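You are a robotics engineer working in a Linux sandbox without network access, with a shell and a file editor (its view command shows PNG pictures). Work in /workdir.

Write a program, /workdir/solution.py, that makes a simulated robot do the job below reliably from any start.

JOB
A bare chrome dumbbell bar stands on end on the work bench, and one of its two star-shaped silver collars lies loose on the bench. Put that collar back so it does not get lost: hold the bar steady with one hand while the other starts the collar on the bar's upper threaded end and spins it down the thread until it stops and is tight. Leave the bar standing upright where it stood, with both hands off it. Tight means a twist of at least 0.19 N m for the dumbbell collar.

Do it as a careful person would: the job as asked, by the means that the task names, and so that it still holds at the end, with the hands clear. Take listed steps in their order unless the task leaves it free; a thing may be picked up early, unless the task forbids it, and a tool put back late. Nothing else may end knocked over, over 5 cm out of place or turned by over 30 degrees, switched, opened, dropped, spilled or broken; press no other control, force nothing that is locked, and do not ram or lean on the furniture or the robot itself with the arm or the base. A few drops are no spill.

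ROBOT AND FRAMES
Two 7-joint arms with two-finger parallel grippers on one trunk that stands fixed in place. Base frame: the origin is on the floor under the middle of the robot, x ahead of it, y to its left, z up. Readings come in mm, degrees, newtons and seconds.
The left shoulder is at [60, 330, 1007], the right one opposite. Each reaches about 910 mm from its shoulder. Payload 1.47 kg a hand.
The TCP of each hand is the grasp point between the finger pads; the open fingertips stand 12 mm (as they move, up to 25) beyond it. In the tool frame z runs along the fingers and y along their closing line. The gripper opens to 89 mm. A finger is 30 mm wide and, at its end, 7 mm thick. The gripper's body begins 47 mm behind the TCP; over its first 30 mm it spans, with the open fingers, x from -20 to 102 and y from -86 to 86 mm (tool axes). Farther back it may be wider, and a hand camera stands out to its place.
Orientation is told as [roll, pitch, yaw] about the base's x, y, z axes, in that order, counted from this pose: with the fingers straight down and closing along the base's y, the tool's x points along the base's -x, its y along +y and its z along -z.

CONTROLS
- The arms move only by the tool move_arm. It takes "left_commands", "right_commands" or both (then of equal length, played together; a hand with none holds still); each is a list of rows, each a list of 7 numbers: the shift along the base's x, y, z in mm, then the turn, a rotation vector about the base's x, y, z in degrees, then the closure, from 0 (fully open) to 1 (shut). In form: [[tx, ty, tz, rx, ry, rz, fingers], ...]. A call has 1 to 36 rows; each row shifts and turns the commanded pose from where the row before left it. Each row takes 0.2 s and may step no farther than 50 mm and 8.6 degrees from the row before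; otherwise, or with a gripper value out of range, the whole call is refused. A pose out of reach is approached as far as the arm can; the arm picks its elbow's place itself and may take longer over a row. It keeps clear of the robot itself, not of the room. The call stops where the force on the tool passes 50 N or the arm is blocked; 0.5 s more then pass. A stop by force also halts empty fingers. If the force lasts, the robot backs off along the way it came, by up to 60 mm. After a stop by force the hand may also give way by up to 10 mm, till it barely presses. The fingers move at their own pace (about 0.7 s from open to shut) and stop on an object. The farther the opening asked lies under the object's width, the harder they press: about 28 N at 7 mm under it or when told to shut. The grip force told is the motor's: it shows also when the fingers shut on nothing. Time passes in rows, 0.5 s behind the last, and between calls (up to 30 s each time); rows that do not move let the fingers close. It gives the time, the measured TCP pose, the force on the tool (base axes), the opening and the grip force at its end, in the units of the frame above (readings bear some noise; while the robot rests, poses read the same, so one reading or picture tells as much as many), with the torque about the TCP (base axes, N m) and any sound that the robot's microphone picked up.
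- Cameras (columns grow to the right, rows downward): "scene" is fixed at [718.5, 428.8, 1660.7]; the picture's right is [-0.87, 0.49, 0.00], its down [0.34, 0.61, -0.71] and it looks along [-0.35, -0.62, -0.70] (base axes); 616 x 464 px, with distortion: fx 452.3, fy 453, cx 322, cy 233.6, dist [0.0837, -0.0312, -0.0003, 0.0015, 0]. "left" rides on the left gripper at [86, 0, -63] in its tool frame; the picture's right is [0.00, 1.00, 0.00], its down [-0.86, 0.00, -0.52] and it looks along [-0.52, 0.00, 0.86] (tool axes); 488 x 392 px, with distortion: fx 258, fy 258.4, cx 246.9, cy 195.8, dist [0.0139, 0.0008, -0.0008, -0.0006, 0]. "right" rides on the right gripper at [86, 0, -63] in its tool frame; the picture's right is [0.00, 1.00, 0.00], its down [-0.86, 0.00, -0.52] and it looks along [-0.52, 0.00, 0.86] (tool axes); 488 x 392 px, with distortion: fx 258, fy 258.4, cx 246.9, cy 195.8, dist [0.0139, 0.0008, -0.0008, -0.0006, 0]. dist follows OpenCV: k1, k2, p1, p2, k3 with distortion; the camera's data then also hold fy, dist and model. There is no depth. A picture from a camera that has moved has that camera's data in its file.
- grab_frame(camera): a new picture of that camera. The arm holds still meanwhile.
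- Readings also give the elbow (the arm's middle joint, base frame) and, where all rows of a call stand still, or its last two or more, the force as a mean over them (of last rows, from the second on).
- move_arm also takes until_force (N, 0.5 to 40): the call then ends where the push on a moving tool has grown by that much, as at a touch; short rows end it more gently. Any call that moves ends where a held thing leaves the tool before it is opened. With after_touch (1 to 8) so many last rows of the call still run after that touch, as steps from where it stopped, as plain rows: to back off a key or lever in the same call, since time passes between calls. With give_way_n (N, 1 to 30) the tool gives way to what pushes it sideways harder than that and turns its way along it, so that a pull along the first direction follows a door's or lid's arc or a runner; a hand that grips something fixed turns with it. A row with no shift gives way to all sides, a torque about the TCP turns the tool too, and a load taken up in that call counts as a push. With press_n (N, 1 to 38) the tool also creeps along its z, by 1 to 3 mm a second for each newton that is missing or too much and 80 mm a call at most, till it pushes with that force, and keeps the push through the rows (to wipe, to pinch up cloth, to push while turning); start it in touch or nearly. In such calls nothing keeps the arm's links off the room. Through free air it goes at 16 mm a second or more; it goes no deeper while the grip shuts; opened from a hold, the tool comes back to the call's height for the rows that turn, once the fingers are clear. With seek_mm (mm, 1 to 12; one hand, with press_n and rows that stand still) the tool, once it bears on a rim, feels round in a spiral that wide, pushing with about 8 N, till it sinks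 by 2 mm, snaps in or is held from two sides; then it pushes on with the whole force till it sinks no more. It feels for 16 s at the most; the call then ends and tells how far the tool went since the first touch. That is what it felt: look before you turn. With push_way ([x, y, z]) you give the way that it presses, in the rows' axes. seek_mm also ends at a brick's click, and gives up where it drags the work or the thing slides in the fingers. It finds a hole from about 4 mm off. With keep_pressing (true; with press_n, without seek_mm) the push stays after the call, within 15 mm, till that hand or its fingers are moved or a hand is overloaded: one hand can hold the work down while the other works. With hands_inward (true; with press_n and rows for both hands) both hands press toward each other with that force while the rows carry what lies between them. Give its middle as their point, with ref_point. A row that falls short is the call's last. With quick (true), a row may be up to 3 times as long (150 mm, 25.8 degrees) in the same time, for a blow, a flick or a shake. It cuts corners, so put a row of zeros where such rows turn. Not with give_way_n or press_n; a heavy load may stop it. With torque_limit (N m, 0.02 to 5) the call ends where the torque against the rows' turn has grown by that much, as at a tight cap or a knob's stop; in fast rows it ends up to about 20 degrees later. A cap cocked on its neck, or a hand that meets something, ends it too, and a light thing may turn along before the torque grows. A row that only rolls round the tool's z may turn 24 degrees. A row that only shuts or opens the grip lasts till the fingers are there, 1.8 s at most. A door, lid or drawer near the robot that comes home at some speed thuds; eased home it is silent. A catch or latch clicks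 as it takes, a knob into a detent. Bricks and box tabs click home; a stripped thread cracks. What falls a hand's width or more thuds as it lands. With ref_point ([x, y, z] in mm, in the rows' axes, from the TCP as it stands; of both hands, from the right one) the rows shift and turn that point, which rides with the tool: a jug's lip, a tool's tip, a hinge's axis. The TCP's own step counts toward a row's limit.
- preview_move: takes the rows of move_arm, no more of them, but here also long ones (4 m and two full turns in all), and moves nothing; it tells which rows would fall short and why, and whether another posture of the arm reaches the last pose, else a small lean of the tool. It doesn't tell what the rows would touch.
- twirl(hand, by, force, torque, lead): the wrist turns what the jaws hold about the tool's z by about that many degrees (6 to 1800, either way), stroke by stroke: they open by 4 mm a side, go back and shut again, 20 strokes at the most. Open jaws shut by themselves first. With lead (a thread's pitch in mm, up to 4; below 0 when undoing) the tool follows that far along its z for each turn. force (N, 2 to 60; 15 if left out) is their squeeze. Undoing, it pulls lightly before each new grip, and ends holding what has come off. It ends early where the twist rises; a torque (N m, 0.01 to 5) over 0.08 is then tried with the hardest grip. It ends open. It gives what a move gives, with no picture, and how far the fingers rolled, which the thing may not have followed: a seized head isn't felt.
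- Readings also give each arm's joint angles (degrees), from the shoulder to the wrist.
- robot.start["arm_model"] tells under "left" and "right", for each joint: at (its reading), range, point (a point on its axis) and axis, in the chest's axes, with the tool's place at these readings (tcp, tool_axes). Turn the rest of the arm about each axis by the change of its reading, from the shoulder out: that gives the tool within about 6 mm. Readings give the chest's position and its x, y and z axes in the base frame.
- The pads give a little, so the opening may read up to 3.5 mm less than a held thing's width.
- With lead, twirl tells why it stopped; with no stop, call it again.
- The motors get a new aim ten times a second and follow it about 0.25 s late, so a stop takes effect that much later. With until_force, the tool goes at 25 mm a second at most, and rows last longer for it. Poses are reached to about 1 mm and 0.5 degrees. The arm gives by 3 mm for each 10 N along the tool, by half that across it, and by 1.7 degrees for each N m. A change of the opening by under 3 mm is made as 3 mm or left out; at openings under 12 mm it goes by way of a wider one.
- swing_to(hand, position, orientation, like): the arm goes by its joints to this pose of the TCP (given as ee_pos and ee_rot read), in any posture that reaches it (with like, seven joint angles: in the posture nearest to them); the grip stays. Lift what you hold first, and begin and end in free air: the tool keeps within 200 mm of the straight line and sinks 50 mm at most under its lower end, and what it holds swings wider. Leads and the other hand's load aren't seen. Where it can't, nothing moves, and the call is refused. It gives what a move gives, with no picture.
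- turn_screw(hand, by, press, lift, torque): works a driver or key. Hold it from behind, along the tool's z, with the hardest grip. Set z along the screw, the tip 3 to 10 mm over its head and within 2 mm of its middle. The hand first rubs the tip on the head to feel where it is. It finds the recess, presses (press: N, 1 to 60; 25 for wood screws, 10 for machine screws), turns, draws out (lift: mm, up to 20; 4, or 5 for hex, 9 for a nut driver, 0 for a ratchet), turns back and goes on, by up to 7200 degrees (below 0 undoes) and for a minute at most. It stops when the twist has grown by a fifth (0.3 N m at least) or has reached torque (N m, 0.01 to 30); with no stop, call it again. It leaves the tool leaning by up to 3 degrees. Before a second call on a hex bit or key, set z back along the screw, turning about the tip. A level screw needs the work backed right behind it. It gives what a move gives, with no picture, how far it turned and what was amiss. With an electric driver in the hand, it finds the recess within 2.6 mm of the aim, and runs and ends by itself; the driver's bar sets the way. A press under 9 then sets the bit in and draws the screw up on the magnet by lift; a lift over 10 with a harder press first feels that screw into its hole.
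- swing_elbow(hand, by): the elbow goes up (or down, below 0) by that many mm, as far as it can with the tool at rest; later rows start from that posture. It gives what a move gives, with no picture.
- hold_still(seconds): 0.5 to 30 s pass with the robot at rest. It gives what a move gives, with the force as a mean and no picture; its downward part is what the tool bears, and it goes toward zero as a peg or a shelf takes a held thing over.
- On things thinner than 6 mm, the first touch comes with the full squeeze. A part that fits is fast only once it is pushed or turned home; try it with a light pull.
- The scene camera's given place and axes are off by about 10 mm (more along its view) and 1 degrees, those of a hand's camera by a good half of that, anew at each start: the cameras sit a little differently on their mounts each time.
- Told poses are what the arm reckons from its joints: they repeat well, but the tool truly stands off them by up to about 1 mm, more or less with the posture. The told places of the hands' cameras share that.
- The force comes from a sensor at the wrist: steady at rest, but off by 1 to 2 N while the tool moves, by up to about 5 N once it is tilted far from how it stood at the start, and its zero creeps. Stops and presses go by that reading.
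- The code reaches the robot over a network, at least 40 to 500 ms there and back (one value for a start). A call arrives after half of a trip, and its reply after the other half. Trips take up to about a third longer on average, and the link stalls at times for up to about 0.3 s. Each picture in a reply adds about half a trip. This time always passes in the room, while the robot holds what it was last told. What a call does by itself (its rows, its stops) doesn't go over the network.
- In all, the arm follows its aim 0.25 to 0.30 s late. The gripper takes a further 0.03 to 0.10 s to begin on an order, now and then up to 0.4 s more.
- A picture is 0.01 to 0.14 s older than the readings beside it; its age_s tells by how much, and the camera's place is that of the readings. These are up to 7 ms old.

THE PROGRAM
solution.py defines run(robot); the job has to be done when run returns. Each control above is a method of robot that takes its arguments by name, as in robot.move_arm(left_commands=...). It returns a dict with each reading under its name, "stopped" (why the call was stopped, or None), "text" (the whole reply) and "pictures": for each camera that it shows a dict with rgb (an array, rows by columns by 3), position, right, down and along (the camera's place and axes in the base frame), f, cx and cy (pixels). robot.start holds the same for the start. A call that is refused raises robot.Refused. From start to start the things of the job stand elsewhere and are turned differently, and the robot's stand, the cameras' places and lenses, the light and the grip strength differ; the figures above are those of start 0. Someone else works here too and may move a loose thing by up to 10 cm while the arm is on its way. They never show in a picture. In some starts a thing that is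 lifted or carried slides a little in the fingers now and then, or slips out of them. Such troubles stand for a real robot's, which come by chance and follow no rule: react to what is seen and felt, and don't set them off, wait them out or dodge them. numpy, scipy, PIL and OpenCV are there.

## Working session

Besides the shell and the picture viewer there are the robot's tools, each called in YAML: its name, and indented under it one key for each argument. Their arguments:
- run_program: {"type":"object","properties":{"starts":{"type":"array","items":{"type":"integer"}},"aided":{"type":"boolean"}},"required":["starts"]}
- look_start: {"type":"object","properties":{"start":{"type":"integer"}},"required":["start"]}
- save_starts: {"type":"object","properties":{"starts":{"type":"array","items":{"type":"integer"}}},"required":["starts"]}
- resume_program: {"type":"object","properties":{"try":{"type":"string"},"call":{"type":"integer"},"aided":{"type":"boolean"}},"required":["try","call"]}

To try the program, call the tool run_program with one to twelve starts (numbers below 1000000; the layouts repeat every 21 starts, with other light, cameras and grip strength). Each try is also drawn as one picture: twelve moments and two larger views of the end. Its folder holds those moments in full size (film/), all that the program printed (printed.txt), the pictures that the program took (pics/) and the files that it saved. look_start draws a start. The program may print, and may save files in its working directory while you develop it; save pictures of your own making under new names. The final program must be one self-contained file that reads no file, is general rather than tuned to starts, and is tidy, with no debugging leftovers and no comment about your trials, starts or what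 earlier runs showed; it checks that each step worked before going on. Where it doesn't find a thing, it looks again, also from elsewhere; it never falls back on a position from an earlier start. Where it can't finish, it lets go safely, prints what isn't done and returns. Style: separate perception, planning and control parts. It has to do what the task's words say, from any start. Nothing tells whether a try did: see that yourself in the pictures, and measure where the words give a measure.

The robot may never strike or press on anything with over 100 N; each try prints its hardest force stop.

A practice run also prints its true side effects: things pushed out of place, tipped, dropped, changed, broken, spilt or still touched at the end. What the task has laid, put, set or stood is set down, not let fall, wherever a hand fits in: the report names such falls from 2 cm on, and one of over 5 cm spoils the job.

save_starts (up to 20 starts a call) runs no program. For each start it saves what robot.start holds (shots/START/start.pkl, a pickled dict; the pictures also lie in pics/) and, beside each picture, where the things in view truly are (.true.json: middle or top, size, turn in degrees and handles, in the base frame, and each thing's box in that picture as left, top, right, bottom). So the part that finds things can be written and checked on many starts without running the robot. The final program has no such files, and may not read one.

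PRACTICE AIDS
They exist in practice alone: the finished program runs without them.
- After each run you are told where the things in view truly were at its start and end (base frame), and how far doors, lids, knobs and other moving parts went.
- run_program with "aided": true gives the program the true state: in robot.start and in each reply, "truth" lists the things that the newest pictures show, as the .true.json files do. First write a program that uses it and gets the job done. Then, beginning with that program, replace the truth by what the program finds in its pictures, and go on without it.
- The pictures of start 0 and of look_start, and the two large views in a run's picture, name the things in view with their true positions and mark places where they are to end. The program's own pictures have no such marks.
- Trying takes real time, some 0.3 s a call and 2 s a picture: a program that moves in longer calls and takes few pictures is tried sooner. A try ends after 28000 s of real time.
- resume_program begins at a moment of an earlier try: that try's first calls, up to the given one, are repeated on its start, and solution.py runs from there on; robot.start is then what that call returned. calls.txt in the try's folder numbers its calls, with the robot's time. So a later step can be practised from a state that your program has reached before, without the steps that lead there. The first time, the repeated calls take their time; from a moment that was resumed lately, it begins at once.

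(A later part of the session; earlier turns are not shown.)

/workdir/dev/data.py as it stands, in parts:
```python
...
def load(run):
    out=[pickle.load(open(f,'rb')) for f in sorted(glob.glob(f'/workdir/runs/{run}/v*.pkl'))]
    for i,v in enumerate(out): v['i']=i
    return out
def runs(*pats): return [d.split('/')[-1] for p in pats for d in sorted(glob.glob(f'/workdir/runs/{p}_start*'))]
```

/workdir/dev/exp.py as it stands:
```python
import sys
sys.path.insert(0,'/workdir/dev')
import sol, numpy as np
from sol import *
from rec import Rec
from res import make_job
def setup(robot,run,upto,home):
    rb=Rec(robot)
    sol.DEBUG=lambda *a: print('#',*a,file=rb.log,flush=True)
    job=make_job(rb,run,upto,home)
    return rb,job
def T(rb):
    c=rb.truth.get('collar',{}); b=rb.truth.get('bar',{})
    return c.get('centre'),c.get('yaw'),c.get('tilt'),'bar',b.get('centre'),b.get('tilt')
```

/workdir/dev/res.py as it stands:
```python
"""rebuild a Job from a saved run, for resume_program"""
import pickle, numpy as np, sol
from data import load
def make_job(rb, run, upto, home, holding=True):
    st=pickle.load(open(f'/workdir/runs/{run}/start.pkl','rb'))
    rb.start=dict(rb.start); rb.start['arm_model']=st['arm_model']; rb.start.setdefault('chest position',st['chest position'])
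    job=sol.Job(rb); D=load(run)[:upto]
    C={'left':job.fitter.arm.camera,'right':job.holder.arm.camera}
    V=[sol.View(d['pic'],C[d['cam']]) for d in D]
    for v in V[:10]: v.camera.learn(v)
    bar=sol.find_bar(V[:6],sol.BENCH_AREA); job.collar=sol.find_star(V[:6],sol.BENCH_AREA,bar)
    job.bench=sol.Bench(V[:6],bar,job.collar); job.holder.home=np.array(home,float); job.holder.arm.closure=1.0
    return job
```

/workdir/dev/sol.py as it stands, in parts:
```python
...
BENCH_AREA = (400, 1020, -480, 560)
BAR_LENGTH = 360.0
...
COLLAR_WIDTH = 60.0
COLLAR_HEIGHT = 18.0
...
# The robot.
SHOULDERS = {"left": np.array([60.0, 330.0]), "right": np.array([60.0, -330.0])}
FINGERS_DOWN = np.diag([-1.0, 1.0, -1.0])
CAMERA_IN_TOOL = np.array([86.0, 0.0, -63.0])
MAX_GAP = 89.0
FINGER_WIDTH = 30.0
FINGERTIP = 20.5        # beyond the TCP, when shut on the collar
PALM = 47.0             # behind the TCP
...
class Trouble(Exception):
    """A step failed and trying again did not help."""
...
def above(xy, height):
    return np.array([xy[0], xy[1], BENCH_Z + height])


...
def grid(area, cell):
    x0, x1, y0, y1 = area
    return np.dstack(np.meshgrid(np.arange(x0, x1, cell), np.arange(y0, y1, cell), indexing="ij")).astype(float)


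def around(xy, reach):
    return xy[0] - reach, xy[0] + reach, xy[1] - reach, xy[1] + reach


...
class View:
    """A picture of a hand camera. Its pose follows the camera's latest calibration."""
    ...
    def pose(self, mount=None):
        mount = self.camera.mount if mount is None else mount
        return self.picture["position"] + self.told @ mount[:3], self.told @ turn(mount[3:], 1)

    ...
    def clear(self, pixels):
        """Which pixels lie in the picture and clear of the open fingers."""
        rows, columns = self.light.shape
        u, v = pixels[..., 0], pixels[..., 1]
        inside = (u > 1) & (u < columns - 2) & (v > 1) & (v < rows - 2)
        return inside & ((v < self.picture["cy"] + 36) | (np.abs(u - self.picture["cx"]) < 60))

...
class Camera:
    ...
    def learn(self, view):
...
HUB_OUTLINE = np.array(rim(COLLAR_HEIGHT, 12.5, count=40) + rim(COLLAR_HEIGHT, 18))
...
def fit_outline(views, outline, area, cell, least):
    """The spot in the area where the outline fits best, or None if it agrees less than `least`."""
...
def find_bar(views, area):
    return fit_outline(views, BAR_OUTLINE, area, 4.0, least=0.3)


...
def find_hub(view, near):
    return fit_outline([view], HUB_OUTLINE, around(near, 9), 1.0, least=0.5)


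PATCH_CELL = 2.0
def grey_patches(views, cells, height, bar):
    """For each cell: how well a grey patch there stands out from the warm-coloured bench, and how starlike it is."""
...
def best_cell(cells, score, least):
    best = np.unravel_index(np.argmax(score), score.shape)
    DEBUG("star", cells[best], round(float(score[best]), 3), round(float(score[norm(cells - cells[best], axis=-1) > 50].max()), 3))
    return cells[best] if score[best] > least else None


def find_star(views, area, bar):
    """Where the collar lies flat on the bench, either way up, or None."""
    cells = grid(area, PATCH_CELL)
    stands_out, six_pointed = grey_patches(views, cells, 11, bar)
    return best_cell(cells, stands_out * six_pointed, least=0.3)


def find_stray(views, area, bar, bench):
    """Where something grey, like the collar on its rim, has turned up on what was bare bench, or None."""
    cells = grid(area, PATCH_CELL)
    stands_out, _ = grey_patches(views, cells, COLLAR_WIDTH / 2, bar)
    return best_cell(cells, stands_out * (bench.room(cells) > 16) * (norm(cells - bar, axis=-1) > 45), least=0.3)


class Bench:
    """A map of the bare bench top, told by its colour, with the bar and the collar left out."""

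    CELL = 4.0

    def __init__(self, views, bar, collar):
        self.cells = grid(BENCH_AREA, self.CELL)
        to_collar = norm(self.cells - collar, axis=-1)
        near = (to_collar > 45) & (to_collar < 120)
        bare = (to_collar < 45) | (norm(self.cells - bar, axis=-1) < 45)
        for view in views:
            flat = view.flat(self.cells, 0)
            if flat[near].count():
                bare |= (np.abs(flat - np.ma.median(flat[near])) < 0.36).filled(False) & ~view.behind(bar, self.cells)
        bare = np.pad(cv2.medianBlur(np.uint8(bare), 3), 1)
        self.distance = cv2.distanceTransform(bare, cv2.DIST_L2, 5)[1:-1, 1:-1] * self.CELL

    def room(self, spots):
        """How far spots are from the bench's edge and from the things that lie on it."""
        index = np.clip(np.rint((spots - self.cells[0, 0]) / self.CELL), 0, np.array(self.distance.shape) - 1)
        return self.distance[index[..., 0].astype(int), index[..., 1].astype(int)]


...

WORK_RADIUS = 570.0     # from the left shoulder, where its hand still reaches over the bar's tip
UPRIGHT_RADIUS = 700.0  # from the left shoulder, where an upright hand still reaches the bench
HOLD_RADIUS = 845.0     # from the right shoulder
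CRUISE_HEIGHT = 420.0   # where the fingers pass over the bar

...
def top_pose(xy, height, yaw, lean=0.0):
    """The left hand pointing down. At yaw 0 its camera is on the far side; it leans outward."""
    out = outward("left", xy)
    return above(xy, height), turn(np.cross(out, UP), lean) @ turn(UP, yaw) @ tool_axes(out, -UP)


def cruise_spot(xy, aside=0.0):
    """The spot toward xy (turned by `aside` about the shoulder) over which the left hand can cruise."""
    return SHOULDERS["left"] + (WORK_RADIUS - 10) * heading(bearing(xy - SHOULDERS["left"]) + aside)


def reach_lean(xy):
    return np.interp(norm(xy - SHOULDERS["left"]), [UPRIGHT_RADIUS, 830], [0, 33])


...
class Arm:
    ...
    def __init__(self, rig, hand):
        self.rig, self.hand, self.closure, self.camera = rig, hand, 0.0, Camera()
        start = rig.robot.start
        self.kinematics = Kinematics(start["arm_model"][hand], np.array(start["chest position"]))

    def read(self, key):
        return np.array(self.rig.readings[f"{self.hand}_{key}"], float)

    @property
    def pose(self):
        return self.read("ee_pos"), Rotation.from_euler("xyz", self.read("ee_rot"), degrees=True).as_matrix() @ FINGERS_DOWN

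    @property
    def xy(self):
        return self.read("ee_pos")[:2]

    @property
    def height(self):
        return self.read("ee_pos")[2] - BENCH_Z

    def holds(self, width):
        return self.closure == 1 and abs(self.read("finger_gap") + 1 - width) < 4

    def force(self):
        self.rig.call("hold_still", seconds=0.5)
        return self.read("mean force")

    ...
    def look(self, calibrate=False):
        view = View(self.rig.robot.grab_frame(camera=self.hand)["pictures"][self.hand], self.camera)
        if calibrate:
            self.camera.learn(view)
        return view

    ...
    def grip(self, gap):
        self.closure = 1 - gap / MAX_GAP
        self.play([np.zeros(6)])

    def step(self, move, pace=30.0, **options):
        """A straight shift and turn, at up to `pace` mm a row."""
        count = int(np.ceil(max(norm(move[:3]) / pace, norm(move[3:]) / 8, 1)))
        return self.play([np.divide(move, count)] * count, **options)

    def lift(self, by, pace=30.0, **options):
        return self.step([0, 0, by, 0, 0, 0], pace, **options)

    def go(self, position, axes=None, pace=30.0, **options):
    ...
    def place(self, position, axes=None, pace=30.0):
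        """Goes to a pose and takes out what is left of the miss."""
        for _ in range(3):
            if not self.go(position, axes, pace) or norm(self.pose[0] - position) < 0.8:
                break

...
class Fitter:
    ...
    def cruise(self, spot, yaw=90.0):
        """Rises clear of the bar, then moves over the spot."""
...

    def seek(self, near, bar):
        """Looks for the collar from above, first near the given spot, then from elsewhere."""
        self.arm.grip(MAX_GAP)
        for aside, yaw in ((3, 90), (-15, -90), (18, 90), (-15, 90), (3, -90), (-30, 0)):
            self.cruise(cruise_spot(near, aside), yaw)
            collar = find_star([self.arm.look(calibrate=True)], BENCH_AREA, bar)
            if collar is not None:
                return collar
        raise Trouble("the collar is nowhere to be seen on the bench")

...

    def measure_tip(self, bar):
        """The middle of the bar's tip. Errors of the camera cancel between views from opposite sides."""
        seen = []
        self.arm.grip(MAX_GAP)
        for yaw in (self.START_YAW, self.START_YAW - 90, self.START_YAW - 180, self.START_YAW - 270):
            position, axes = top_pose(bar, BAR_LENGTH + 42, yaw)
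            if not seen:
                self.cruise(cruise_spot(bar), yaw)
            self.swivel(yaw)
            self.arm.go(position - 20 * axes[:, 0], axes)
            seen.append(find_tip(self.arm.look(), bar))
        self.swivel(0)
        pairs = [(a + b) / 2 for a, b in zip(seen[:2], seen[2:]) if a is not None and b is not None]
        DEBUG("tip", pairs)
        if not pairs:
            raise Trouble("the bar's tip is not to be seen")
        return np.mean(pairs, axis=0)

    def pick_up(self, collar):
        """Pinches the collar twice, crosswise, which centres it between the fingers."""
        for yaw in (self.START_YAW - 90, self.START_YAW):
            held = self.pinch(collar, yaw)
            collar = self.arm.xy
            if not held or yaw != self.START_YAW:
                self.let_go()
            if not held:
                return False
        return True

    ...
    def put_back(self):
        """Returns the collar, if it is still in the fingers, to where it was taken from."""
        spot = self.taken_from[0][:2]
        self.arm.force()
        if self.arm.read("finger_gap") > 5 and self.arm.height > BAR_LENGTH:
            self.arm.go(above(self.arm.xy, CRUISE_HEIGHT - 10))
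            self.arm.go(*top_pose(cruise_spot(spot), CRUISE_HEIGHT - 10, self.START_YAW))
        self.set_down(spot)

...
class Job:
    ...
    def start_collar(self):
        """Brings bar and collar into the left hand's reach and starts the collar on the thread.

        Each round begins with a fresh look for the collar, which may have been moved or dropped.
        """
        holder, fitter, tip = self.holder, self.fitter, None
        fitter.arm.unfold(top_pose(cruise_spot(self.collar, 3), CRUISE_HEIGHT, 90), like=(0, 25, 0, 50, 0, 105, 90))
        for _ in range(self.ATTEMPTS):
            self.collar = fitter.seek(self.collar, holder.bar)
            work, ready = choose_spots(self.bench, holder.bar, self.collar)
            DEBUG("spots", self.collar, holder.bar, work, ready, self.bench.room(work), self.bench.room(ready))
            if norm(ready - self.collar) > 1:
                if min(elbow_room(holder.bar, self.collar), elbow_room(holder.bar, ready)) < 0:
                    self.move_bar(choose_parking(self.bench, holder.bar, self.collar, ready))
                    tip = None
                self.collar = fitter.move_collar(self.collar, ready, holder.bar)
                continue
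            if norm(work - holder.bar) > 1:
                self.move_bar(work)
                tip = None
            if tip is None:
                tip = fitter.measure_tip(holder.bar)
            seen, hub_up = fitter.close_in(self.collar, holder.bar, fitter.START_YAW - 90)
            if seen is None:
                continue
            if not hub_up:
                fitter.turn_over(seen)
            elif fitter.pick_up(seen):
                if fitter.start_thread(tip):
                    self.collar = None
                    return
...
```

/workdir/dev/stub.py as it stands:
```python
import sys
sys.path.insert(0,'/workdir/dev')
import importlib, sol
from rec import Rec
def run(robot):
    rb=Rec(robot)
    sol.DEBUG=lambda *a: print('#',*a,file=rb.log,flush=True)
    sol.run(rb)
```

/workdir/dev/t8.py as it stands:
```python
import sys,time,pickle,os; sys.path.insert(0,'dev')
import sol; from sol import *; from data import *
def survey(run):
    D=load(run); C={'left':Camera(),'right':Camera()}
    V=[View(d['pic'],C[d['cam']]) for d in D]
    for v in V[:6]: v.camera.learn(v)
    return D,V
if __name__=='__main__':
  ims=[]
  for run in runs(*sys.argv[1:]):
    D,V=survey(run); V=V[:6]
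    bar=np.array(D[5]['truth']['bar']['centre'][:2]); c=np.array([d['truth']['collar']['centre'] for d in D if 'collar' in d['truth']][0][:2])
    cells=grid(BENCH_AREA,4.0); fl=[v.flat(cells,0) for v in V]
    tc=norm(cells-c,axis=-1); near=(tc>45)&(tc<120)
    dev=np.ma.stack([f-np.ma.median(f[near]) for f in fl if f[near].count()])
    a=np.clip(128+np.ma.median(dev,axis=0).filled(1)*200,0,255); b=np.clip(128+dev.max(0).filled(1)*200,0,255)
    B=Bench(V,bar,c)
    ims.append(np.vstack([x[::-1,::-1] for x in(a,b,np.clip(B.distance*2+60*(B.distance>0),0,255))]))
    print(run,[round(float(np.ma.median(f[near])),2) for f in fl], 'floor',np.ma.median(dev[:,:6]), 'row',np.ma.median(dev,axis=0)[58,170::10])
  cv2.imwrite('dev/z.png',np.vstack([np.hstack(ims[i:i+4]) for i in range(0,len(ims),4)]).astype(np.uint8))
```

```bash
cd /workdir; cat > /tmp/t.py <<'E'
import sys; sys.path.insert(0,'dev')
from t8 import *
out=[]
sol.DEBUG=lambda *a: out.append(a)
def ev(run,base):
    D0,V0=survey(base)
    for v in V0[6:12]: v.camera.learn(v)
    for d in load(run):
        z=d['state']['left_ee_pos'][2]-760
        if d['cam']=='left' and 140<z<160:
            v=View(d['pic'],V0[0].camera); t=d['truth']['collar']; c=np.array(t['centre'][:2]); bar=np.array(d['truth']['bar']['centre'][:2])
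            out.clear(); cells=grid(around(c+3,70),2.0)
            a,b=grey_patches([v],cells,11,bar); s=best_cell(cells,a*b,0); h=fit_outline([v],HUB_OUTLINE,around(s,9),1.0,0)
            a2,_=grey_patches([v],cells,48,bar); s2=best_cell(cells,a2,0)
            print(run,t['tilt'],'star',s-c,out[0][2],'hub',h-c,out[1][3],'stray',s2-c,out[2][2])
for r in runs('019'): ev(r,r)
ev('020_start2','019_start2'); ev('025_start19','019_start19'); ev('027_start19','019_start19')
E
python /tmp/t.py
```

```text
019_start0 0 star [3. 1.] 0.757 hub [1.4 0.9] 0.87 stray [15. 11.] 1.905
019_start0 0 star [3. 3.] 0.701 hub [1.7 1.5] 0.86 stray [11. 11.] 1.913
019_start0 0 star [3. 1.] 0.73 hub [1.3 1.4] 0.82 stray [15. 15.] 1.91
019_start0 0 star [1. 1.] 0.609 hub [1. 1.] 0.81 stray [17.  7.] 1.596
019_start19 0 star [-1.  1.] 0.728 hub [-0.8  0.6] 0.82 stray [13.  9.] 1.913
019_start19 0 star [1. 3.] 0.697 hub [-0.1  1.1] 0.82 stray [11.  7.] 1.925
019_start2 0 star [ 1. -1.] 0.719 hub [-0.1  0.2] 0.8 stray [ 5. -7.] 1.864
019_start2 0 star [1. 1.] 0.658 hub [-0.7  0.1] 0.85 stray [ 9. -1.] 1.939
019_start2 0 star [1. 1.] 0.696 hub [-0.1  0.9] 0.81 stray [11. 15.] 1.727
019_start2 0 star [1. 1.] 0.702 hub [-0.2  0. ] 0.79 stray [13. 13.] 1.883
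019_start2 0 star [1. 1.] 0.61 hub [0.2 0.5] 0.8 stray [17.  7.] 1.55
019_start2 180 star [-1. -1.] 0.563 hub [7.7 2.6] 0.33 stray [21.  3.] 1.864
019_start2 180 star [-1. -1.] 0.55 hub [0.6 2.6] 0.3 stray [19.  5.] 1.836
019_start2 180 star [-1. -1.] 0.55 hub [2.6 0.5] 0.3 stray [21.  5.] 1.861
019_start2 180 star [-1. -1.] 0.547 hub [-0.6  2.4] 0.29 stray [21.  3.] 1.893
019_start2 180 star [-1. -1.] 0.546 hub [2.5 0.5] 0.3 stray [21.  5.] 1.886
019_start2 180 star [-1. -1.] 0.554 hub [2.5 0.5] 0.3 stray [21.  5.] 1.881
019_start2 180 star [-1. -1.] 0.562 hub [2.6 1.2] 0.29 stray [21.  3.] 1.904
019_start3 0 star [1. 1.] 0.747 hub [-0.1 -0.2] 0.86 stray [ 9. -1.] 1.916
019_start3 0 star [1. 1.] 0.705 hub [-0.2  0.1] 0.87 stray [ 9. 11.] 1.899
019_start6 0 star [ 1. -1.] 0.756 hub [-0.6 -0.8] 0.88 stray [ 9. -1.] 1.912
019_start6 0 star [-1. -1.] 0.729 hub [ 0.  -1.6] 0.87 stray [ 9. 13.] 1.836
019_start9 0 star [1. 1.] 0.765 hub [0.7 0. ] 0.85 stray [17.  9.] 1.935
019_start9 0 star [3. 1.] 0.691 hub [ 1.1 -0.5] 0.84 stray [13.  5.] 1.794
019_start9 0 star [3. 1.] 0.719 hub [ 0.9 -0.1] 0.85 stray [17.  7.] 1.538
020_start2 180 star [-1. -1.] 0.554 hub [0.8 2.5] 0.29 stray [21.  5.] 1.86
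020_start2 180 star [-3. -1.] 0.588 hub [7.2 1.9] 0.31 stray [17.  3.] 1.897
020_start2 180 star [-3. -1.] 0.533 hub [1.6 0.4] 0.31 stray [13. -1.] 1.684
020_start2 180 star [-3. -1.] 0.577 hub [6.2 1.9] 0.32 stray [19.  3.] 1.965
020_start2 180 star [-3. -1.] 0.415 hub [0.7 2.1] 0.3 stray [11.  3.] 1.532
020_start2 180 star [-3. -1.] 0.444 hub [1.8 0.6] 0.29 stray [13.  5.] 1.494
020_start2 180 star [-3. -1.] 0.528 hub [1.2 1.2] 0.26 stray [5. 1.] 1.851
020_start2 0 star [1. 1.] 0.708 hub [-0.4 -0.1] 0.85 stray [15.  3.] 1.89
020_start2 0 star [1. 1.] 0.538 hub [-0.4  0.3] 0.79 stray [13.  9.] 1.583
020_start2 0 star [1. 1.] 0.576 hub [-0.6  0. ] 0.8 stray [11.  3.] 1.421
020_start2 0 star [1. 1.] 0.55 hub [-0.5 -0.2] 0.81 stray [7. 5.] 1.603
025_start19 180 star [-3. -1.] 0.512 hub [6.5 2.3] 0.32 stray [5. 1.] 1.953
025_start19 180 star [-3. -1.] 0.48 hub [6.5 1.7] 0.29 stray [1. 9.] 1.96
025_start19 0 star [1. 1.] 0.658 hub [-0.7  0.5] 0.82 stray [5. 9.] 1.735
027_start19 90 star [-11.  -1.] 0.241 hub [-1.3 -3.3] 0.37 stray [ 1. -5.] 1.607
027_start19 90 star [-7. -7.] 0.346 hub [-2.3  1.3] 0.37 stray [-3.  7.] 1.621
027_start19 90 star [ -1. -11.] 0.339 hub [ 2.9 -1.3] 0.32 stray [-9.  7.] 1.587
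```

```bash
cd /workdir; cat > /tmp/t.py <<'E'
import sys; sys.path.insert(0,'dev')
from t8 import *
sol.DEBUG=lambda *a: 0
cells=grid(BENCH_AREA,2.0); R=norm(cells-SHOULDERS['left'],axis=-1)
def ev(run,base,groups=None):
    D0,V0=survey(base)
    for v in V0[6:12]: v.camera.learn(v)
    bar=find_bar(V0[:6],BENCH_AREA); B=Bench(V0[:6],bar,find_star(V0[:6],BENCH_AREA,bar)); room=B.room(cells)
    D=load(run)
    groups=groups or [[i] for i,d in enumerate(D) if i>7 and d['cam']=='left' and 410<d['state']['left_ee_pos'][2]-760<430][:2]
    for g in groups:
        d=D[g[0]]; c=np.array(d['truth']['collar']['centre'][:2]); bar=np.array(d['truth']['bar']['centre'][:2])
        o=[]
        for h in (30,45):
            a,_=grey_patches([View(D[i]['pic'],V0[0].camera) for i in g],cells,h,bar)
            sc=a*np.minimum(room/45,1)*(R<830)*(norm(cells-bar,axis=-1)>45); near=norm(cells-c,axis=-1)<50
            t=np.unravel_index(np.argmax(sc*near),sc.shape); f=np.unravel_index(np.argmax(sc*~near),sc.shape)
            o.append(f"true {cells[t]-c} {sc[t]:.2f} false {cells[f]} {sc[f]:.2f}")
        print(run,' || '.join(o))
for r in runs('019'): ev(r,r)
ev('027_start19','019_start19',[range(0,6),range(7,13),range(14,20)])
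E
python /tmp/t.py
```

```text
019_start0 true [-8.  4.] 1.92 false [ 706. -178.] 0.29 || true [-10.  16.] 1.91 false [650.  96.] 0.59
019_start0 true [-8.  4.] 1.85 false [ 552. -338.] 0.71 || true [-8. 14.] 1.93 false [ 558. -322.] 1.12
019_start19 true [-10.  10.] 1.92 false [564. -72.] 1.22 || true [-12.  14.] 1.92 false [566. -62.] 1.21
019_start19 true [-7.  9.] 1.89 false [ 562. -220.] 1.19 || true [-9. 11.] 1.82 false [ 564. -196.] 1.21
019_start2 true [-12.   2.] 1.92 false [ 688. -162.] 0.37 || true [-10.   4.] 1.88 false [696.  94.] 0.81
019_start2 true [-12.   9.] 1.94 false [802. 242.] 0.56 || true [-8.  1.] 1.93 false [ 634. -262.] 0.73
019_start3 true [-6.  8.] 1.95 false [ 564. -178.] 1.07 || true [-10.  14.] 1.98 false [ 566. -162.] 1.32
019_start3 true [-6.  9.] 1.90 false [ 570. -300.] 1.23 || true [-6. 15.] 1.85 false [ 570. -276.] 1.22
019_start6 true [-8. 10.] 1.95 false [ 576. -216.] 0.74 || true [-12.  16.] 1.97 false [ 574. -128.] 0.59
019_start6 true [-7. -2.] 1.94 false [ 576. -234.] 1.13 || true [-9.  0.] 1.91 false [ 576. -214.] 1.12
019_start9 true [-8.  8.] 1.93 false [ 566. -322.] 0.51 || true [-12.  14.] 1.92 false [ 564. -306.] 0.51
019_start9 true [ 1. -2.] 1.90 false [802. 294.] 0.36 || true [-3.  2.] 1.91 false [794. 298.] 0.43
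027_start19 true [-8.  4.] 1.04 false [580. -18.] 0.97 || true [ 8. -8.] 1.04 false [578. -38.] 0.91
027_start19 true [-4.  2.] 1.32 false [582. -16.] 0.95 || true [-4.  8.] 1.10 false [578. -38.] 0.88
027_start19 true [-5.  1.] 1.52 false [582. -18.] 1.02 || true [  5. -11.] 1.22 false [578. -38.] 0.96
```

```bash
cd /workdir; python - <<'E'
s=open('dev/sol.py').read()
def rep(a,b):
    global s
    assert s.count(a)==1,(s.count(a),a)
    s=s.replace(a,b)
def between(a,b,new):
    global s
    i=s.index(a); j=s.index(b,i); s=s[:i]+new+s[j:]
between('def find_stray(','class Bench:','''def find_stray(views, area, bar, bench):
    """Where something grey, like the collar on its rim, has turned up on what was bare bench, or None.

    Only the left arm's side of the bar counts, as the right arm covers the other.
    """
    cells = grid(area, PATCH_CELL)
    stands_out, _ = grey_patches(views, cells, 40, bar)
    ours = (cells[..., 1] > bar[1] - 20) & (norm(cells - bar, axis=-1) > 45)
    ours &= norm(cells - SHOULDERS["left"], axis=-1) < LEANING_RADIUS
    return best_cell(cells, stands_out * ours * np.minimum(bench.room(cells) / 45, 1), least=0.7)


''')
rep('''SHOULDERS = {"left": np.array([60.0, 330.0]), "right": np.array([60.0, -330.0])}
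''','''SHOULDERS = {"left": np.array([60.0, 330.0]), "right": np.array([60.0, -330.0])}
WORK_RADIUS = 570.0     # from the left shoulder, where its hand still reaches over the bar's tip
UPRIGHT_RADIUS = 700.0  # likewise, where an upright hand still reaches the bench
LEANING_RADIUS = 830.0  # likewise, for a hand that leans outward
HOLD_RADIUS = 845.0     # from the right shoulder, where its hand still reaches the bar
''')
between('WORK_RADIUS = 570.0     # from the left shoulder, where its hand still reaches over the bar\'s tip\nUPRIGHT_RADIUS = 700.0  # from','CRUISE_HEIGHT =','')
rep("[UPRIGHT_RADIUS, 830]","[UPRIGHT_RADIUS, LEANING_RADIUS]")
between('    def seek(self','    def measure_tip(','''    def seek(self, near, bar, bench):
        """Looks for the collar from above, first near the given spot, then from elsewhere."""
        self.arm.grip(MAX_GAP)
        views = []
        for aside, yaw in ((3, 90), (-15, 90), (18, 90), (3, -90), (-15, -90), (-30, -90)):
            self.cruise(cruise_spot(near, aside), yaw)
            views.append(self.arm.look(calibrate=True))
            collar = find_star(views[-1:], BENCH_AREA, bar)
            if collar is not None:
                return collar
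        collar = find_stray(views, BENCH_AREA, bar, bench)
        if collar is None:
            raise Trouble("the collar is nowhere to be seen on the bench")
        return collar

    def close_in(self, collar, bar, bench, yaw):
        """Looks at the collar from close by. Gives its place (None if it is gone) and whether its hub is up."""
        self.cruise(cruise_spot(collar), yaw)
        self.arm.go(*top_pose(collar, 150, yaw, reach_lean(collar)))
        view, area = self.arm.look(calibrate=True), around(collar, 70)
        seen = find_star([view], area, bar)
        if seen is None:
            seen = find_stray([view], area, bar, bench)
        hub = None if seen is None else find_hub(view, seen)
        return (seen, False) if hub is None else (hub, True)

    def pinch(self, collar, yaw, lean=0.0, height=GRIP_HEIGHT):
        """Comes down round the collar and shuts the fingers. Tells whether they hold something."""
        height += FINGER_WIDTH / 2 * np.sin(np.radians(abs(lean)))
        self.arm.go(*top_pose(collar, min(self.arm.height, 90), yaw, lean))
        if not self.arm.go(above(collar, height), pace=5, until_force=6):
            return False
        self.arm.place(*top_pose(collar, height, yaw, lean))
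        self.arm.grip(0)
        self.taken_from = self.arm.pose
        return self.arm.holds()

    def loosen(self):
        self.taken_from = None
        self.arm.grip(min(self.arm.gap + 14 if self.arm.holds() else MAX_GAP, MAX_GAP))

    def let_go(self):
        self.loosen()
        self.arm.step(np.r_[-45 * self.arm.pose[1][:, 2], 0, 0, 0])

    def set_down(self, xy):
        """Lowers what the fingers still hold until it touches the bench, and opens."""
        self.arm.force()
        if self.arm.holds():
            position, axes = self.taken_from
            self.arm.go(np.r_[xy, position[2] + 16], axes)
            self.arm.lift(-20, pace=1, until_force=3)
        self.let_go()

    def move_collar(self, collar, goal, bar, bench):
        """Carries the collar low over the bench to the goal. Gives the spot to look for it next."""
        lean = reach_lean(collar)
        yaws = [0.0] if lean > 10 else [40.0, -50.0]
        seen, _ = self.close_in(collar, bar, bench, yaws[0])
        for yaw in [] if seen is None else yaws:
            if self.pinch(seen, yaw, lean):
                if self.arm.lift(16, pace=8) and self.arm.holds():
                    self.arm.go(above(goal, self.arm.height), pace=25)
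                self.set_down(self.arm.xy)
                return self.arm.xy
            self.let_go()
        return collar

    def tip_over(self, yaw, lean):
        """Leans the hand with the held collar and lowers that onto the bench."""
        if self.arm.go(above(self.arm.xy, 52), pace=8) and self.arm.go(*top_pose(self.arm.xy, 52, yaw, lean)):
            self.arm.go(above(self.arm.xy, 23), pace=1.5, until_force=3)

    def turn_over(self, collar):
        """Turns a collar that lies upside down up onto its rim, and one on its rim down onto a face."""
        stands = self.pinch(collar, 0, height=50)
        self.arm.grip(MAX_GAP)
        if not stands and self.pinch(collar, 0, self.BACK_LEAN):
            self.tip_over(0, self.BACK_LEAN + 84)
            self.loosen()
            position, axes = self.arm.pose
            collar = (position + (self.GRIP_HEIGHT - COLLAR_HEIGHT / 2) * axes[:, 2])[:2]
        if self.pinch(collar, 0, self.BACK_LEAN, height=36):
            by_rim = self.arm.holds(COLLAR_WIDTH)
            self.tip_over(*((0, self.BACK_LEAN + 60) if by_rim else (90, 32)))
        self.let_go()
        self.arm.go(*top_pose(self.arm.xy, 90, self.yaw))

''')
rep('''    def holds(self, width):
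        return self.closure == 1 and abs(self.read("finger_gap") + 1 - width) < 4
''','''    @property
    def gap(self):
        return float(self.read("finger_gap"))

    def holds(self, width=None):
        """Whether the shut fingers hold something, or something of the given width."""
        return self.closure == 1 and (self.gap > 8 if width is None else abs(self.gap + 1 - width) < 4)
''')
rep('''            held = self.pinch(collar, yaw)
''','''            held = self.pinch(collar, yaw) and self.arm.holds(COLLAR_WIDTH)
''')
rep('''if self.arm.read("finger_gap") > 5 and self.arm.height > BAR_LENGTH:''','''if self.arm.holds() and self.arm.height > BAR_LENGTH:''')
rep("fitter.seek(self.collar, holder.bar)","fitter.seek(self.collar, holder.bar, self.bench)")
rep("fitter.move_collar(self.collar, ready, holder.bar)","fitter.move_collar(self.collar, ready, holder.bar, self.bench)")
rep("fitter.close_in(self.collar, holder.bar, fitter","fitter.close_in(self.collar, holder.bar, self.bench, fitter")
open('dev/sol.py','w').write(s)
E
cat > solution.py <<'E'
import sys
sys.path.insert(0,'/workdir/dev')
from exp import *
def run(robot):
    rb,job=setup(robot,'019_start19',20,(554.1,65.2))
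    f,h=job.fitter,job.holder; a=f.arm
    c=np.array([672,309.6])
    a.lift(80)
    for k in range(4):
        c=f.seek(c,h.bar,job.bench); seen,up=f.close_in(c,h.bar,job.bench,40); print(c,seen,up,T(rb),rb.n)
        if up: break
        f.turn_over(seen)
E
```

```text
(no output)
```

resume_program:
  try: "027_start19"
  call: 304
  aided: true

```text
start 19: the program ran to its end; ended at 625 s after 73 calls; force stops 0; side effects: dumbbell low is still touched; picture: runs/028_start19/film.png
truly, at the start (base frame, mm): lower dumbbell middle [554.0, 69.0, 940.0], turned 155.0 degrees
truly, at the end (base frame, mm): lower dumbbell middle [584.0, 34.0, 940.0], turned 153.0 degrees; dumbbell collar middle [584.0, 34.0, 830.0], turned 153.0 degrees; dumbbell collar middle [669.0, 317.0, 769.0], turned 21.0 degrees; mix disc case lid middle [832.0, 390.0, 770.0], turned to -0.0 degrees (shut 0.0, open 170.0); mix disc middle [830.0, 390.0, 765.0], turned -90.0 degrees; backup disc case lid middle [830.0, 210.0, 770.0], turned to -0.0 degrees (shut 0.0, open 170.0); mix disc case middle [838.0, 390.0, 764.0], turned -90.0 degrees; backup disc middle [828.0, 210.0, 765.0], turned -90.0 degrees; backup disc case middle [836.0, 210.0, 764.0], turned -90.0 degrees; track sheet middle [830.0, 590.0, 760.0], turned -86.0 degrees; kitchen scale tare button middle [1004.0, 345.0, 779.0], slid to -0.0 (shut 0.0, open 2.0); ink pad middle [1015.0, 180.0, 768.0], turned -90.0 degrees; rubber stamp middle [1000.0, 50.0, 799.0], turned -90.0 degrees; duster middle [894.0, -235.0, 761.0], its own corners [[783.0, -355.0, 761.0], [999.0, -349.0, 763.0], [996.0, -131.0, 764.0], [781.0, -135.0, 762.0]], 100% lying open
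truly, parts that move: mix disc case lid turns from 0 (shut) to 170 (open) degrees: -0 at the start, -0 to -0 on the way, -0 at the end; backup disc case lid turns from 0 (shut) to 170 (open) degrees: -0 at the start, -0 to -0 on the way, -0 at the end; kitchen scale tare button slides from 0 (shut) to 2 (open) mm: -0 at the start, -0 to -0 on the way, -0 at the end
[674. 326.] [670. 310.] False ([671.0, 311.0, 790.0], -2.0, 90, 'bar', [584.0, 35.0, 940.0], 0) 19
[652. 318.] [650. 318.] False ([652.0, 319.0, 769.0], 157.0, 180, 'bar', [584.0, 34.0, 940.0], 0) 42
[668. 320.] [669.2 318. ] True ([669.0, 317.0, 769.0], 21.0, 0, 'bar', [584.0, 34.0, 940.0], 0) 73
```

```bash
cd /workdir; awk '/^20 /,/^66 /' runs/028_start19/log.txt | grep -v " r p=" | sed "s/('bar.*('collar'//; s/T=\[[^]]*\]//; s/ t=[0-9.]*//" | grep -vE "^#|grab" | cut -c1-140 | awk '/truth/{printf "   %s\n",$0; next} /STOPPED/{printf " STOP"; next} {printf "\n%s",$0}' | grep -v "^$" | cut -c1-190; cp dev/stub.py solution.py
```

```text
20 move_ 6  l p=[670.1, 310.0, 849.5] F=[0.3, 0.3, 0.0]  gap=88.8 g=0.0 q=[9, 34, -9, 90, 6, 57, -4]
21 move_ 8 {'until_force': 6} l p=[669.9, 309.9, 810.9] F=[0.3, -0.1, 0.0]  gap=88.8 g=0.1 q=[9, 37, -9, 91, 6, 52, -4]
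22 move_ 1  l p=[669.9, 309.7, 810.2] F=[0.3, 0.3, 0.0]  gap=88.8 g=0.1 q=[9, 37, -9, 92, 6, 51, -4]
23 move_ 1  l p=[669.8, 309.9, 810.2] F=[0.34, 0.2, 0.07]  gap=18.1 g=24.8 q=[9, 37, -9, 92, 6, 51, -4]        truth [, [671.0, 310.0, 790.0], -3.0, 90)]
24 move_ 1  l p=[669.8, 309.6, 810.2] F=[0.32, 0.12, 0.0]  gap=88.3 g=0.0 q=[9, 37, -9, 92, 6, 51, -4]        truth [, [675.0, 310.0, 790.0], -2.0, 90)]
25 move_ 2  l p=[670.4, 310.0, 810.4] F=[0.5, 0.3, 0.3]  gap=88.3 g=0.0 q=[8, 44, -8, 79, 6, 66, -4]
26 move_ 3 {'until_force': 6} l p=[670.0, 310.3, 797.9] F=[0.2, 0.2, 0.1]  gap=88.3 g=0.0 q=[8, 45, -8, 79, 6, 65, -4]
27 move_ 1  l p=[670.3, 310.1, 797.8] F=[0.3, 0.1, 0.0]  gap=88.3 g=0.1 q=[8, 45, -8, 79, 6, 64, -3]
28 move_ 1  l p=[670.3, 310.4, 797.9] F=[0.25, 0.28, 0.02]  gap=18.1 g=24.5 q=[8, 45, -8, 79, 6, 64, -3]        truth [, [676.0, 310.0, 790.0], -2.0, 90)]
29 move_ 2  l p=[669.7, 310.1, 812.0] F=[0.3, 0.4, -1.3]  gap=18.1 g=25.3 q=[8, 44, -8, 79, 6, 66, -3]        truth [, [675.0, 310.0, 804.0], -2.0, 90)]
30 move_ 13  l p=[669.8, 309.9, 811.7] F=[0.2, 0.0, -1.4]  gap=18.1 g=25.0 q=[17, 29, -9, 120, 47, 0, 51]        truth [, [674.0, 316.0, 806.0], 146.0, 122)]
31 move_ 20 {'until_force': 3} l p=[670.5, 310.1, 796.0] F=[0.6, 0.4, -0.1]  gap=18.1 g=24.8 q=[13, 31, -5, 119, 48, -2, 49] STOP        truth [, [675.0, 316.0, 790.0], 146.0, 122)]
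32 move_ 1  l p=[670.4, 310.0, 795.9] F=[0.14, 0.15, -0.23]  gap=31.6 g=0.0 q=[13, 31, -5, 119, 48, -2, 49]        truth [, [671.0, 316.0, 789.0], 151.0, 130)]
33 move_ 2  l p=[645.9, 310.9, 834.0] F=[-0.1, 0.0, 0.0]  gap=31.6 g=0.1 q=[21, 22, -13, 126, 46, 1, 53]        truth [, [666.0, 318.0, 790.0], 144.0, 122)]
34 move_ 5  l p=[646.0, 310.8, 849.5] F=[0.1, 0.3, 0.0]  gap=31.6 g=0.1 q=[30, 34, -34, 96, 22, 57, 76]        truth [, [652.0, 319.0, 769.0], 157.0, 180)]
35 move_ 1  l p=[646.0, 310.9, 849.6] F=[0.36, 0.16, 0.07]  gap=88.8 g=0.1 q=[30, 34, -34, 96, 22, 57, 76]
36 move_ 1  l p=[646.0, 310.9, 849.6] F=[0.39, 0.17, 0.08]  gap=88.8 g=0.2 q=[30, 34, -34, 96, 22, 57, 76]
37 move_ 12  l p=[619.6, 311.9, 1179.8] F=[0.2, 0.1, -0.2]  gap=88.8 g=0.0 q=[19, 31, -36, 43, 18, 110, 82]        truth [, [652.0, 319.0, 769.0], 157.0, 180)]
38 move_ 2  l p=[619.9, 355.2, 1179.6] F=[-0.1, -0.3, -0.1]  gap=88.8 g=0.1 q=[13, 33, -36, 39, 20, 112, 82]
40 move_ 7  l p=[619.4, 319.3, 1180.4] F=[0.2, 0.2, 0.2]  gap=88.8 g=0.0 q=[14, 30, -27, 42, 14, 110, 34]        truth [, [652.0, 319.0, 769.0], 157.0, 180)]
41 move_ 10  l p=[652.6, 318.9, 911.6] F=[0.3, 0.2, 0.5]  gap=88.8 g=0.0 q=[24, 29, -28, 91, 15, 64, 30]
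43 move_ 5  l p=[650.4, 317.2, 849.9] F=[0.3, 0.1, 0.2]  gap=88.8 g=0.1 q=[19, 32, -22, 96, 13, 55, -8]
44 move_ 8 {'until_force': 6} l p=[650.3, 318.1, 809.3] F=[0.2, 0.2, 0.0]  gap=88.8 g=0.0 q=[18, 35, -20, 98, 15, 50, -9]        truth [, [652.0, 319.0, 769.0], 157.0, 180)]
45 move_ 1  l p=[649.9, 318.3, 809.8] F=[0.4, 0.2, 0.4]  gap=88.8 g=0.0 q=[18, 35, -20, 97, 15, 50, -9]        truth [, [652.0, 319.0, 769.0], 157.0, 180)]
46 move_ 1  l p=[650.1, 318.3, 809.7] F=[0.29, 0.19, 0.12]  gap=0.0 g=16.6 q=[18, 35, -20, 97, 15, 50, -10]
47 move_ 1  l p=[650.1, 318.3, 809.7] F=[0.32, 0.25, 0.18]  gap=88.8 g=0.1 q=[18, 35, -20, 97, 15, 50, -10]        truth [, [652.0, 319.0, 769.0], 157.0, 180)]
48 move_ 1  l p=[649.4, 317.6, 810.4] F=[0.1, 0.2, 0.4]  gap=88.8 g=0.1 q=[16, 41, -20, 86, 14, 64, -8]
49 move_ 6 {'until_force': 6} l p=[650.2, 318.4, 783.6] F=[0.3, 0.1, 0.3]  gap=88.8 g=0.0 q=[16, 43, -19, 87, 14, 61, -9]        truth [, [652.0, 319.0, 769.0], 157.0, 180)]
50 move_ 1  l p=[650.2, 318.5, 783.7] F=[0.2, 0.1, 0.3]  gap=88.8 g=0.1 q=[16, 43, -19, 87, 14, 61, -9]        truth [, [652.0, 319.0, 769.0], 157.0, 180)]
51 move_ 1  l p=[650.0, 317.6, 784.0] F=[0.19, 0.09, 0.35]  gap=59.6 g=24.5 q=[16, 43, -19, 87, 15, 61, -8]        truth [, [652.0, 318.0, 769.0], 157.0, 180)]
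52 move_ 4  l p=[649.7, 317.9, 812.1] F=[0.2, 0.0, -1.2]  gap=59.6 g=24.4 q=[16, 41, -19, 86, 14, 64, -8]        truth [, [651.0, 318.0, 797.0], 157.0, 180)]
53 move_ 11  l p=[650.2, 317.7, 812.2] F=[0.3, -0.4, -1.4]  gap=59.6 g=24.9 q=[-24, 58, 27, 129, -3, -77, -24]        truth [, [666.0, 317.0, 812.0], 103.0, 96)]
54 move_ 20 {'until_force': 3} l p=[650.1, 318.4, 792.8] F=[0.3, -0.4, -1.8]  gap=59.6 g=25.5 q=[-23, 61, 26, 127, -4, -78, -24] STOP        truth [, [666.0, 318.0, 793.0], 104.0, 96)]
55 move_ 1  l p=[650.0, 318.4, 793.3] F=[0.02, -0.23, 0.83]  gap=74.1 g=0.0 q=[-23, 61, 26, 127, -5, -78, -24]        truth [, [663.0, 318.0, 790.0], 88.0, 90)]
56 move_ 11  l p=[662.2, 318.3, 793.5] F=[0.5, 0.4, 0.0]  gap=74.1 g=0.1 q=[22, 46, -28, 83, 22, 64, -12]
57 move_ 1 {'until_force': 6} l p=[662.8, 318.5, 797.4] F=[0.0, 0.3, 0.2]  gap=74.1 g=0.1 q=[22, 46, -28, 82, 22, 65, -12]
58 move_ 1  l p=[662.8, 317.4, 798.4] F=[0.3, 0.2, 0.1]  gap=74.1 g=0.0 q=[21, 46, -28, 81, 22, 66, -12]
59 move_ 1  l p=[662.3, 317.5, 798.5] F=[0.22, 0.18, 0.18]  gap=59.2 g=24.3 q=[21, 46, -28, 82, 22, 66, -12]        truth [, [663.0, 317.0, 790.0], 89.0, 90)]
60 move_ 2  l p=[662.2, 317.6, 811.6] F=[0.4, 0.1, -1.0]  gap=59.2 g=25.1 q=[21, 45, -28, 81, 21, 67, -12]        truth [, [663.0, 317.0, 803.0], 89.0, 90)]
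61 move_ 8  l p=[661.9, 317.1, 812.6] F=[0.3, 0.0, -1.4]  gap=59.2 g=24.8 q=[-29, 41, 39, 131, 24, -42, -37]        truth [, [670.0, 317.0, 809.0], 24.0, 30)]
62 move_ 20 {'until_force': 3} l p=[662.8, 317.5, 786.6] F=[-0.2, -0.1, 0.4]  gap=59.2 g=25.0 q=[-28, 46, 37, 129, 21, -45, -37] STOP        truth [, [671.0, 317.0, 783.0], 24.0, 30)]
63 move_ 1  l p=[662.8, 317.5, 786.6] F=[0.25, -0.05, -0.12]  gap=72.8 g=0.0 q=[-28, 46, 37, 129, 21, -45, -37]        truth [, [669.0, 317.0, 769.0], 21.0, 0)]
64 move_ 2  l p=[626.6, 318.2, 813.7] F=[0.2, 0.0, -0.2]  gap=72.8 g=0.1 q=[-32, 38, 40, 138, 21, -46, -34]
65 move_ 7  l p=[626.8, 318.6, 851.2] F=[0.6, 0.2, -0.2]  gap=72.8 g=0.1 q=[35, 32, -40, 102, 24, 55, -16]
66 move_ 1  l p=[627.0, 318.0, 850.6] F=[0.27, 0.25, 0.01]  gap=88.8 g=0.1 q=[35, 32, -40, 102, 24, 55, -16]
```

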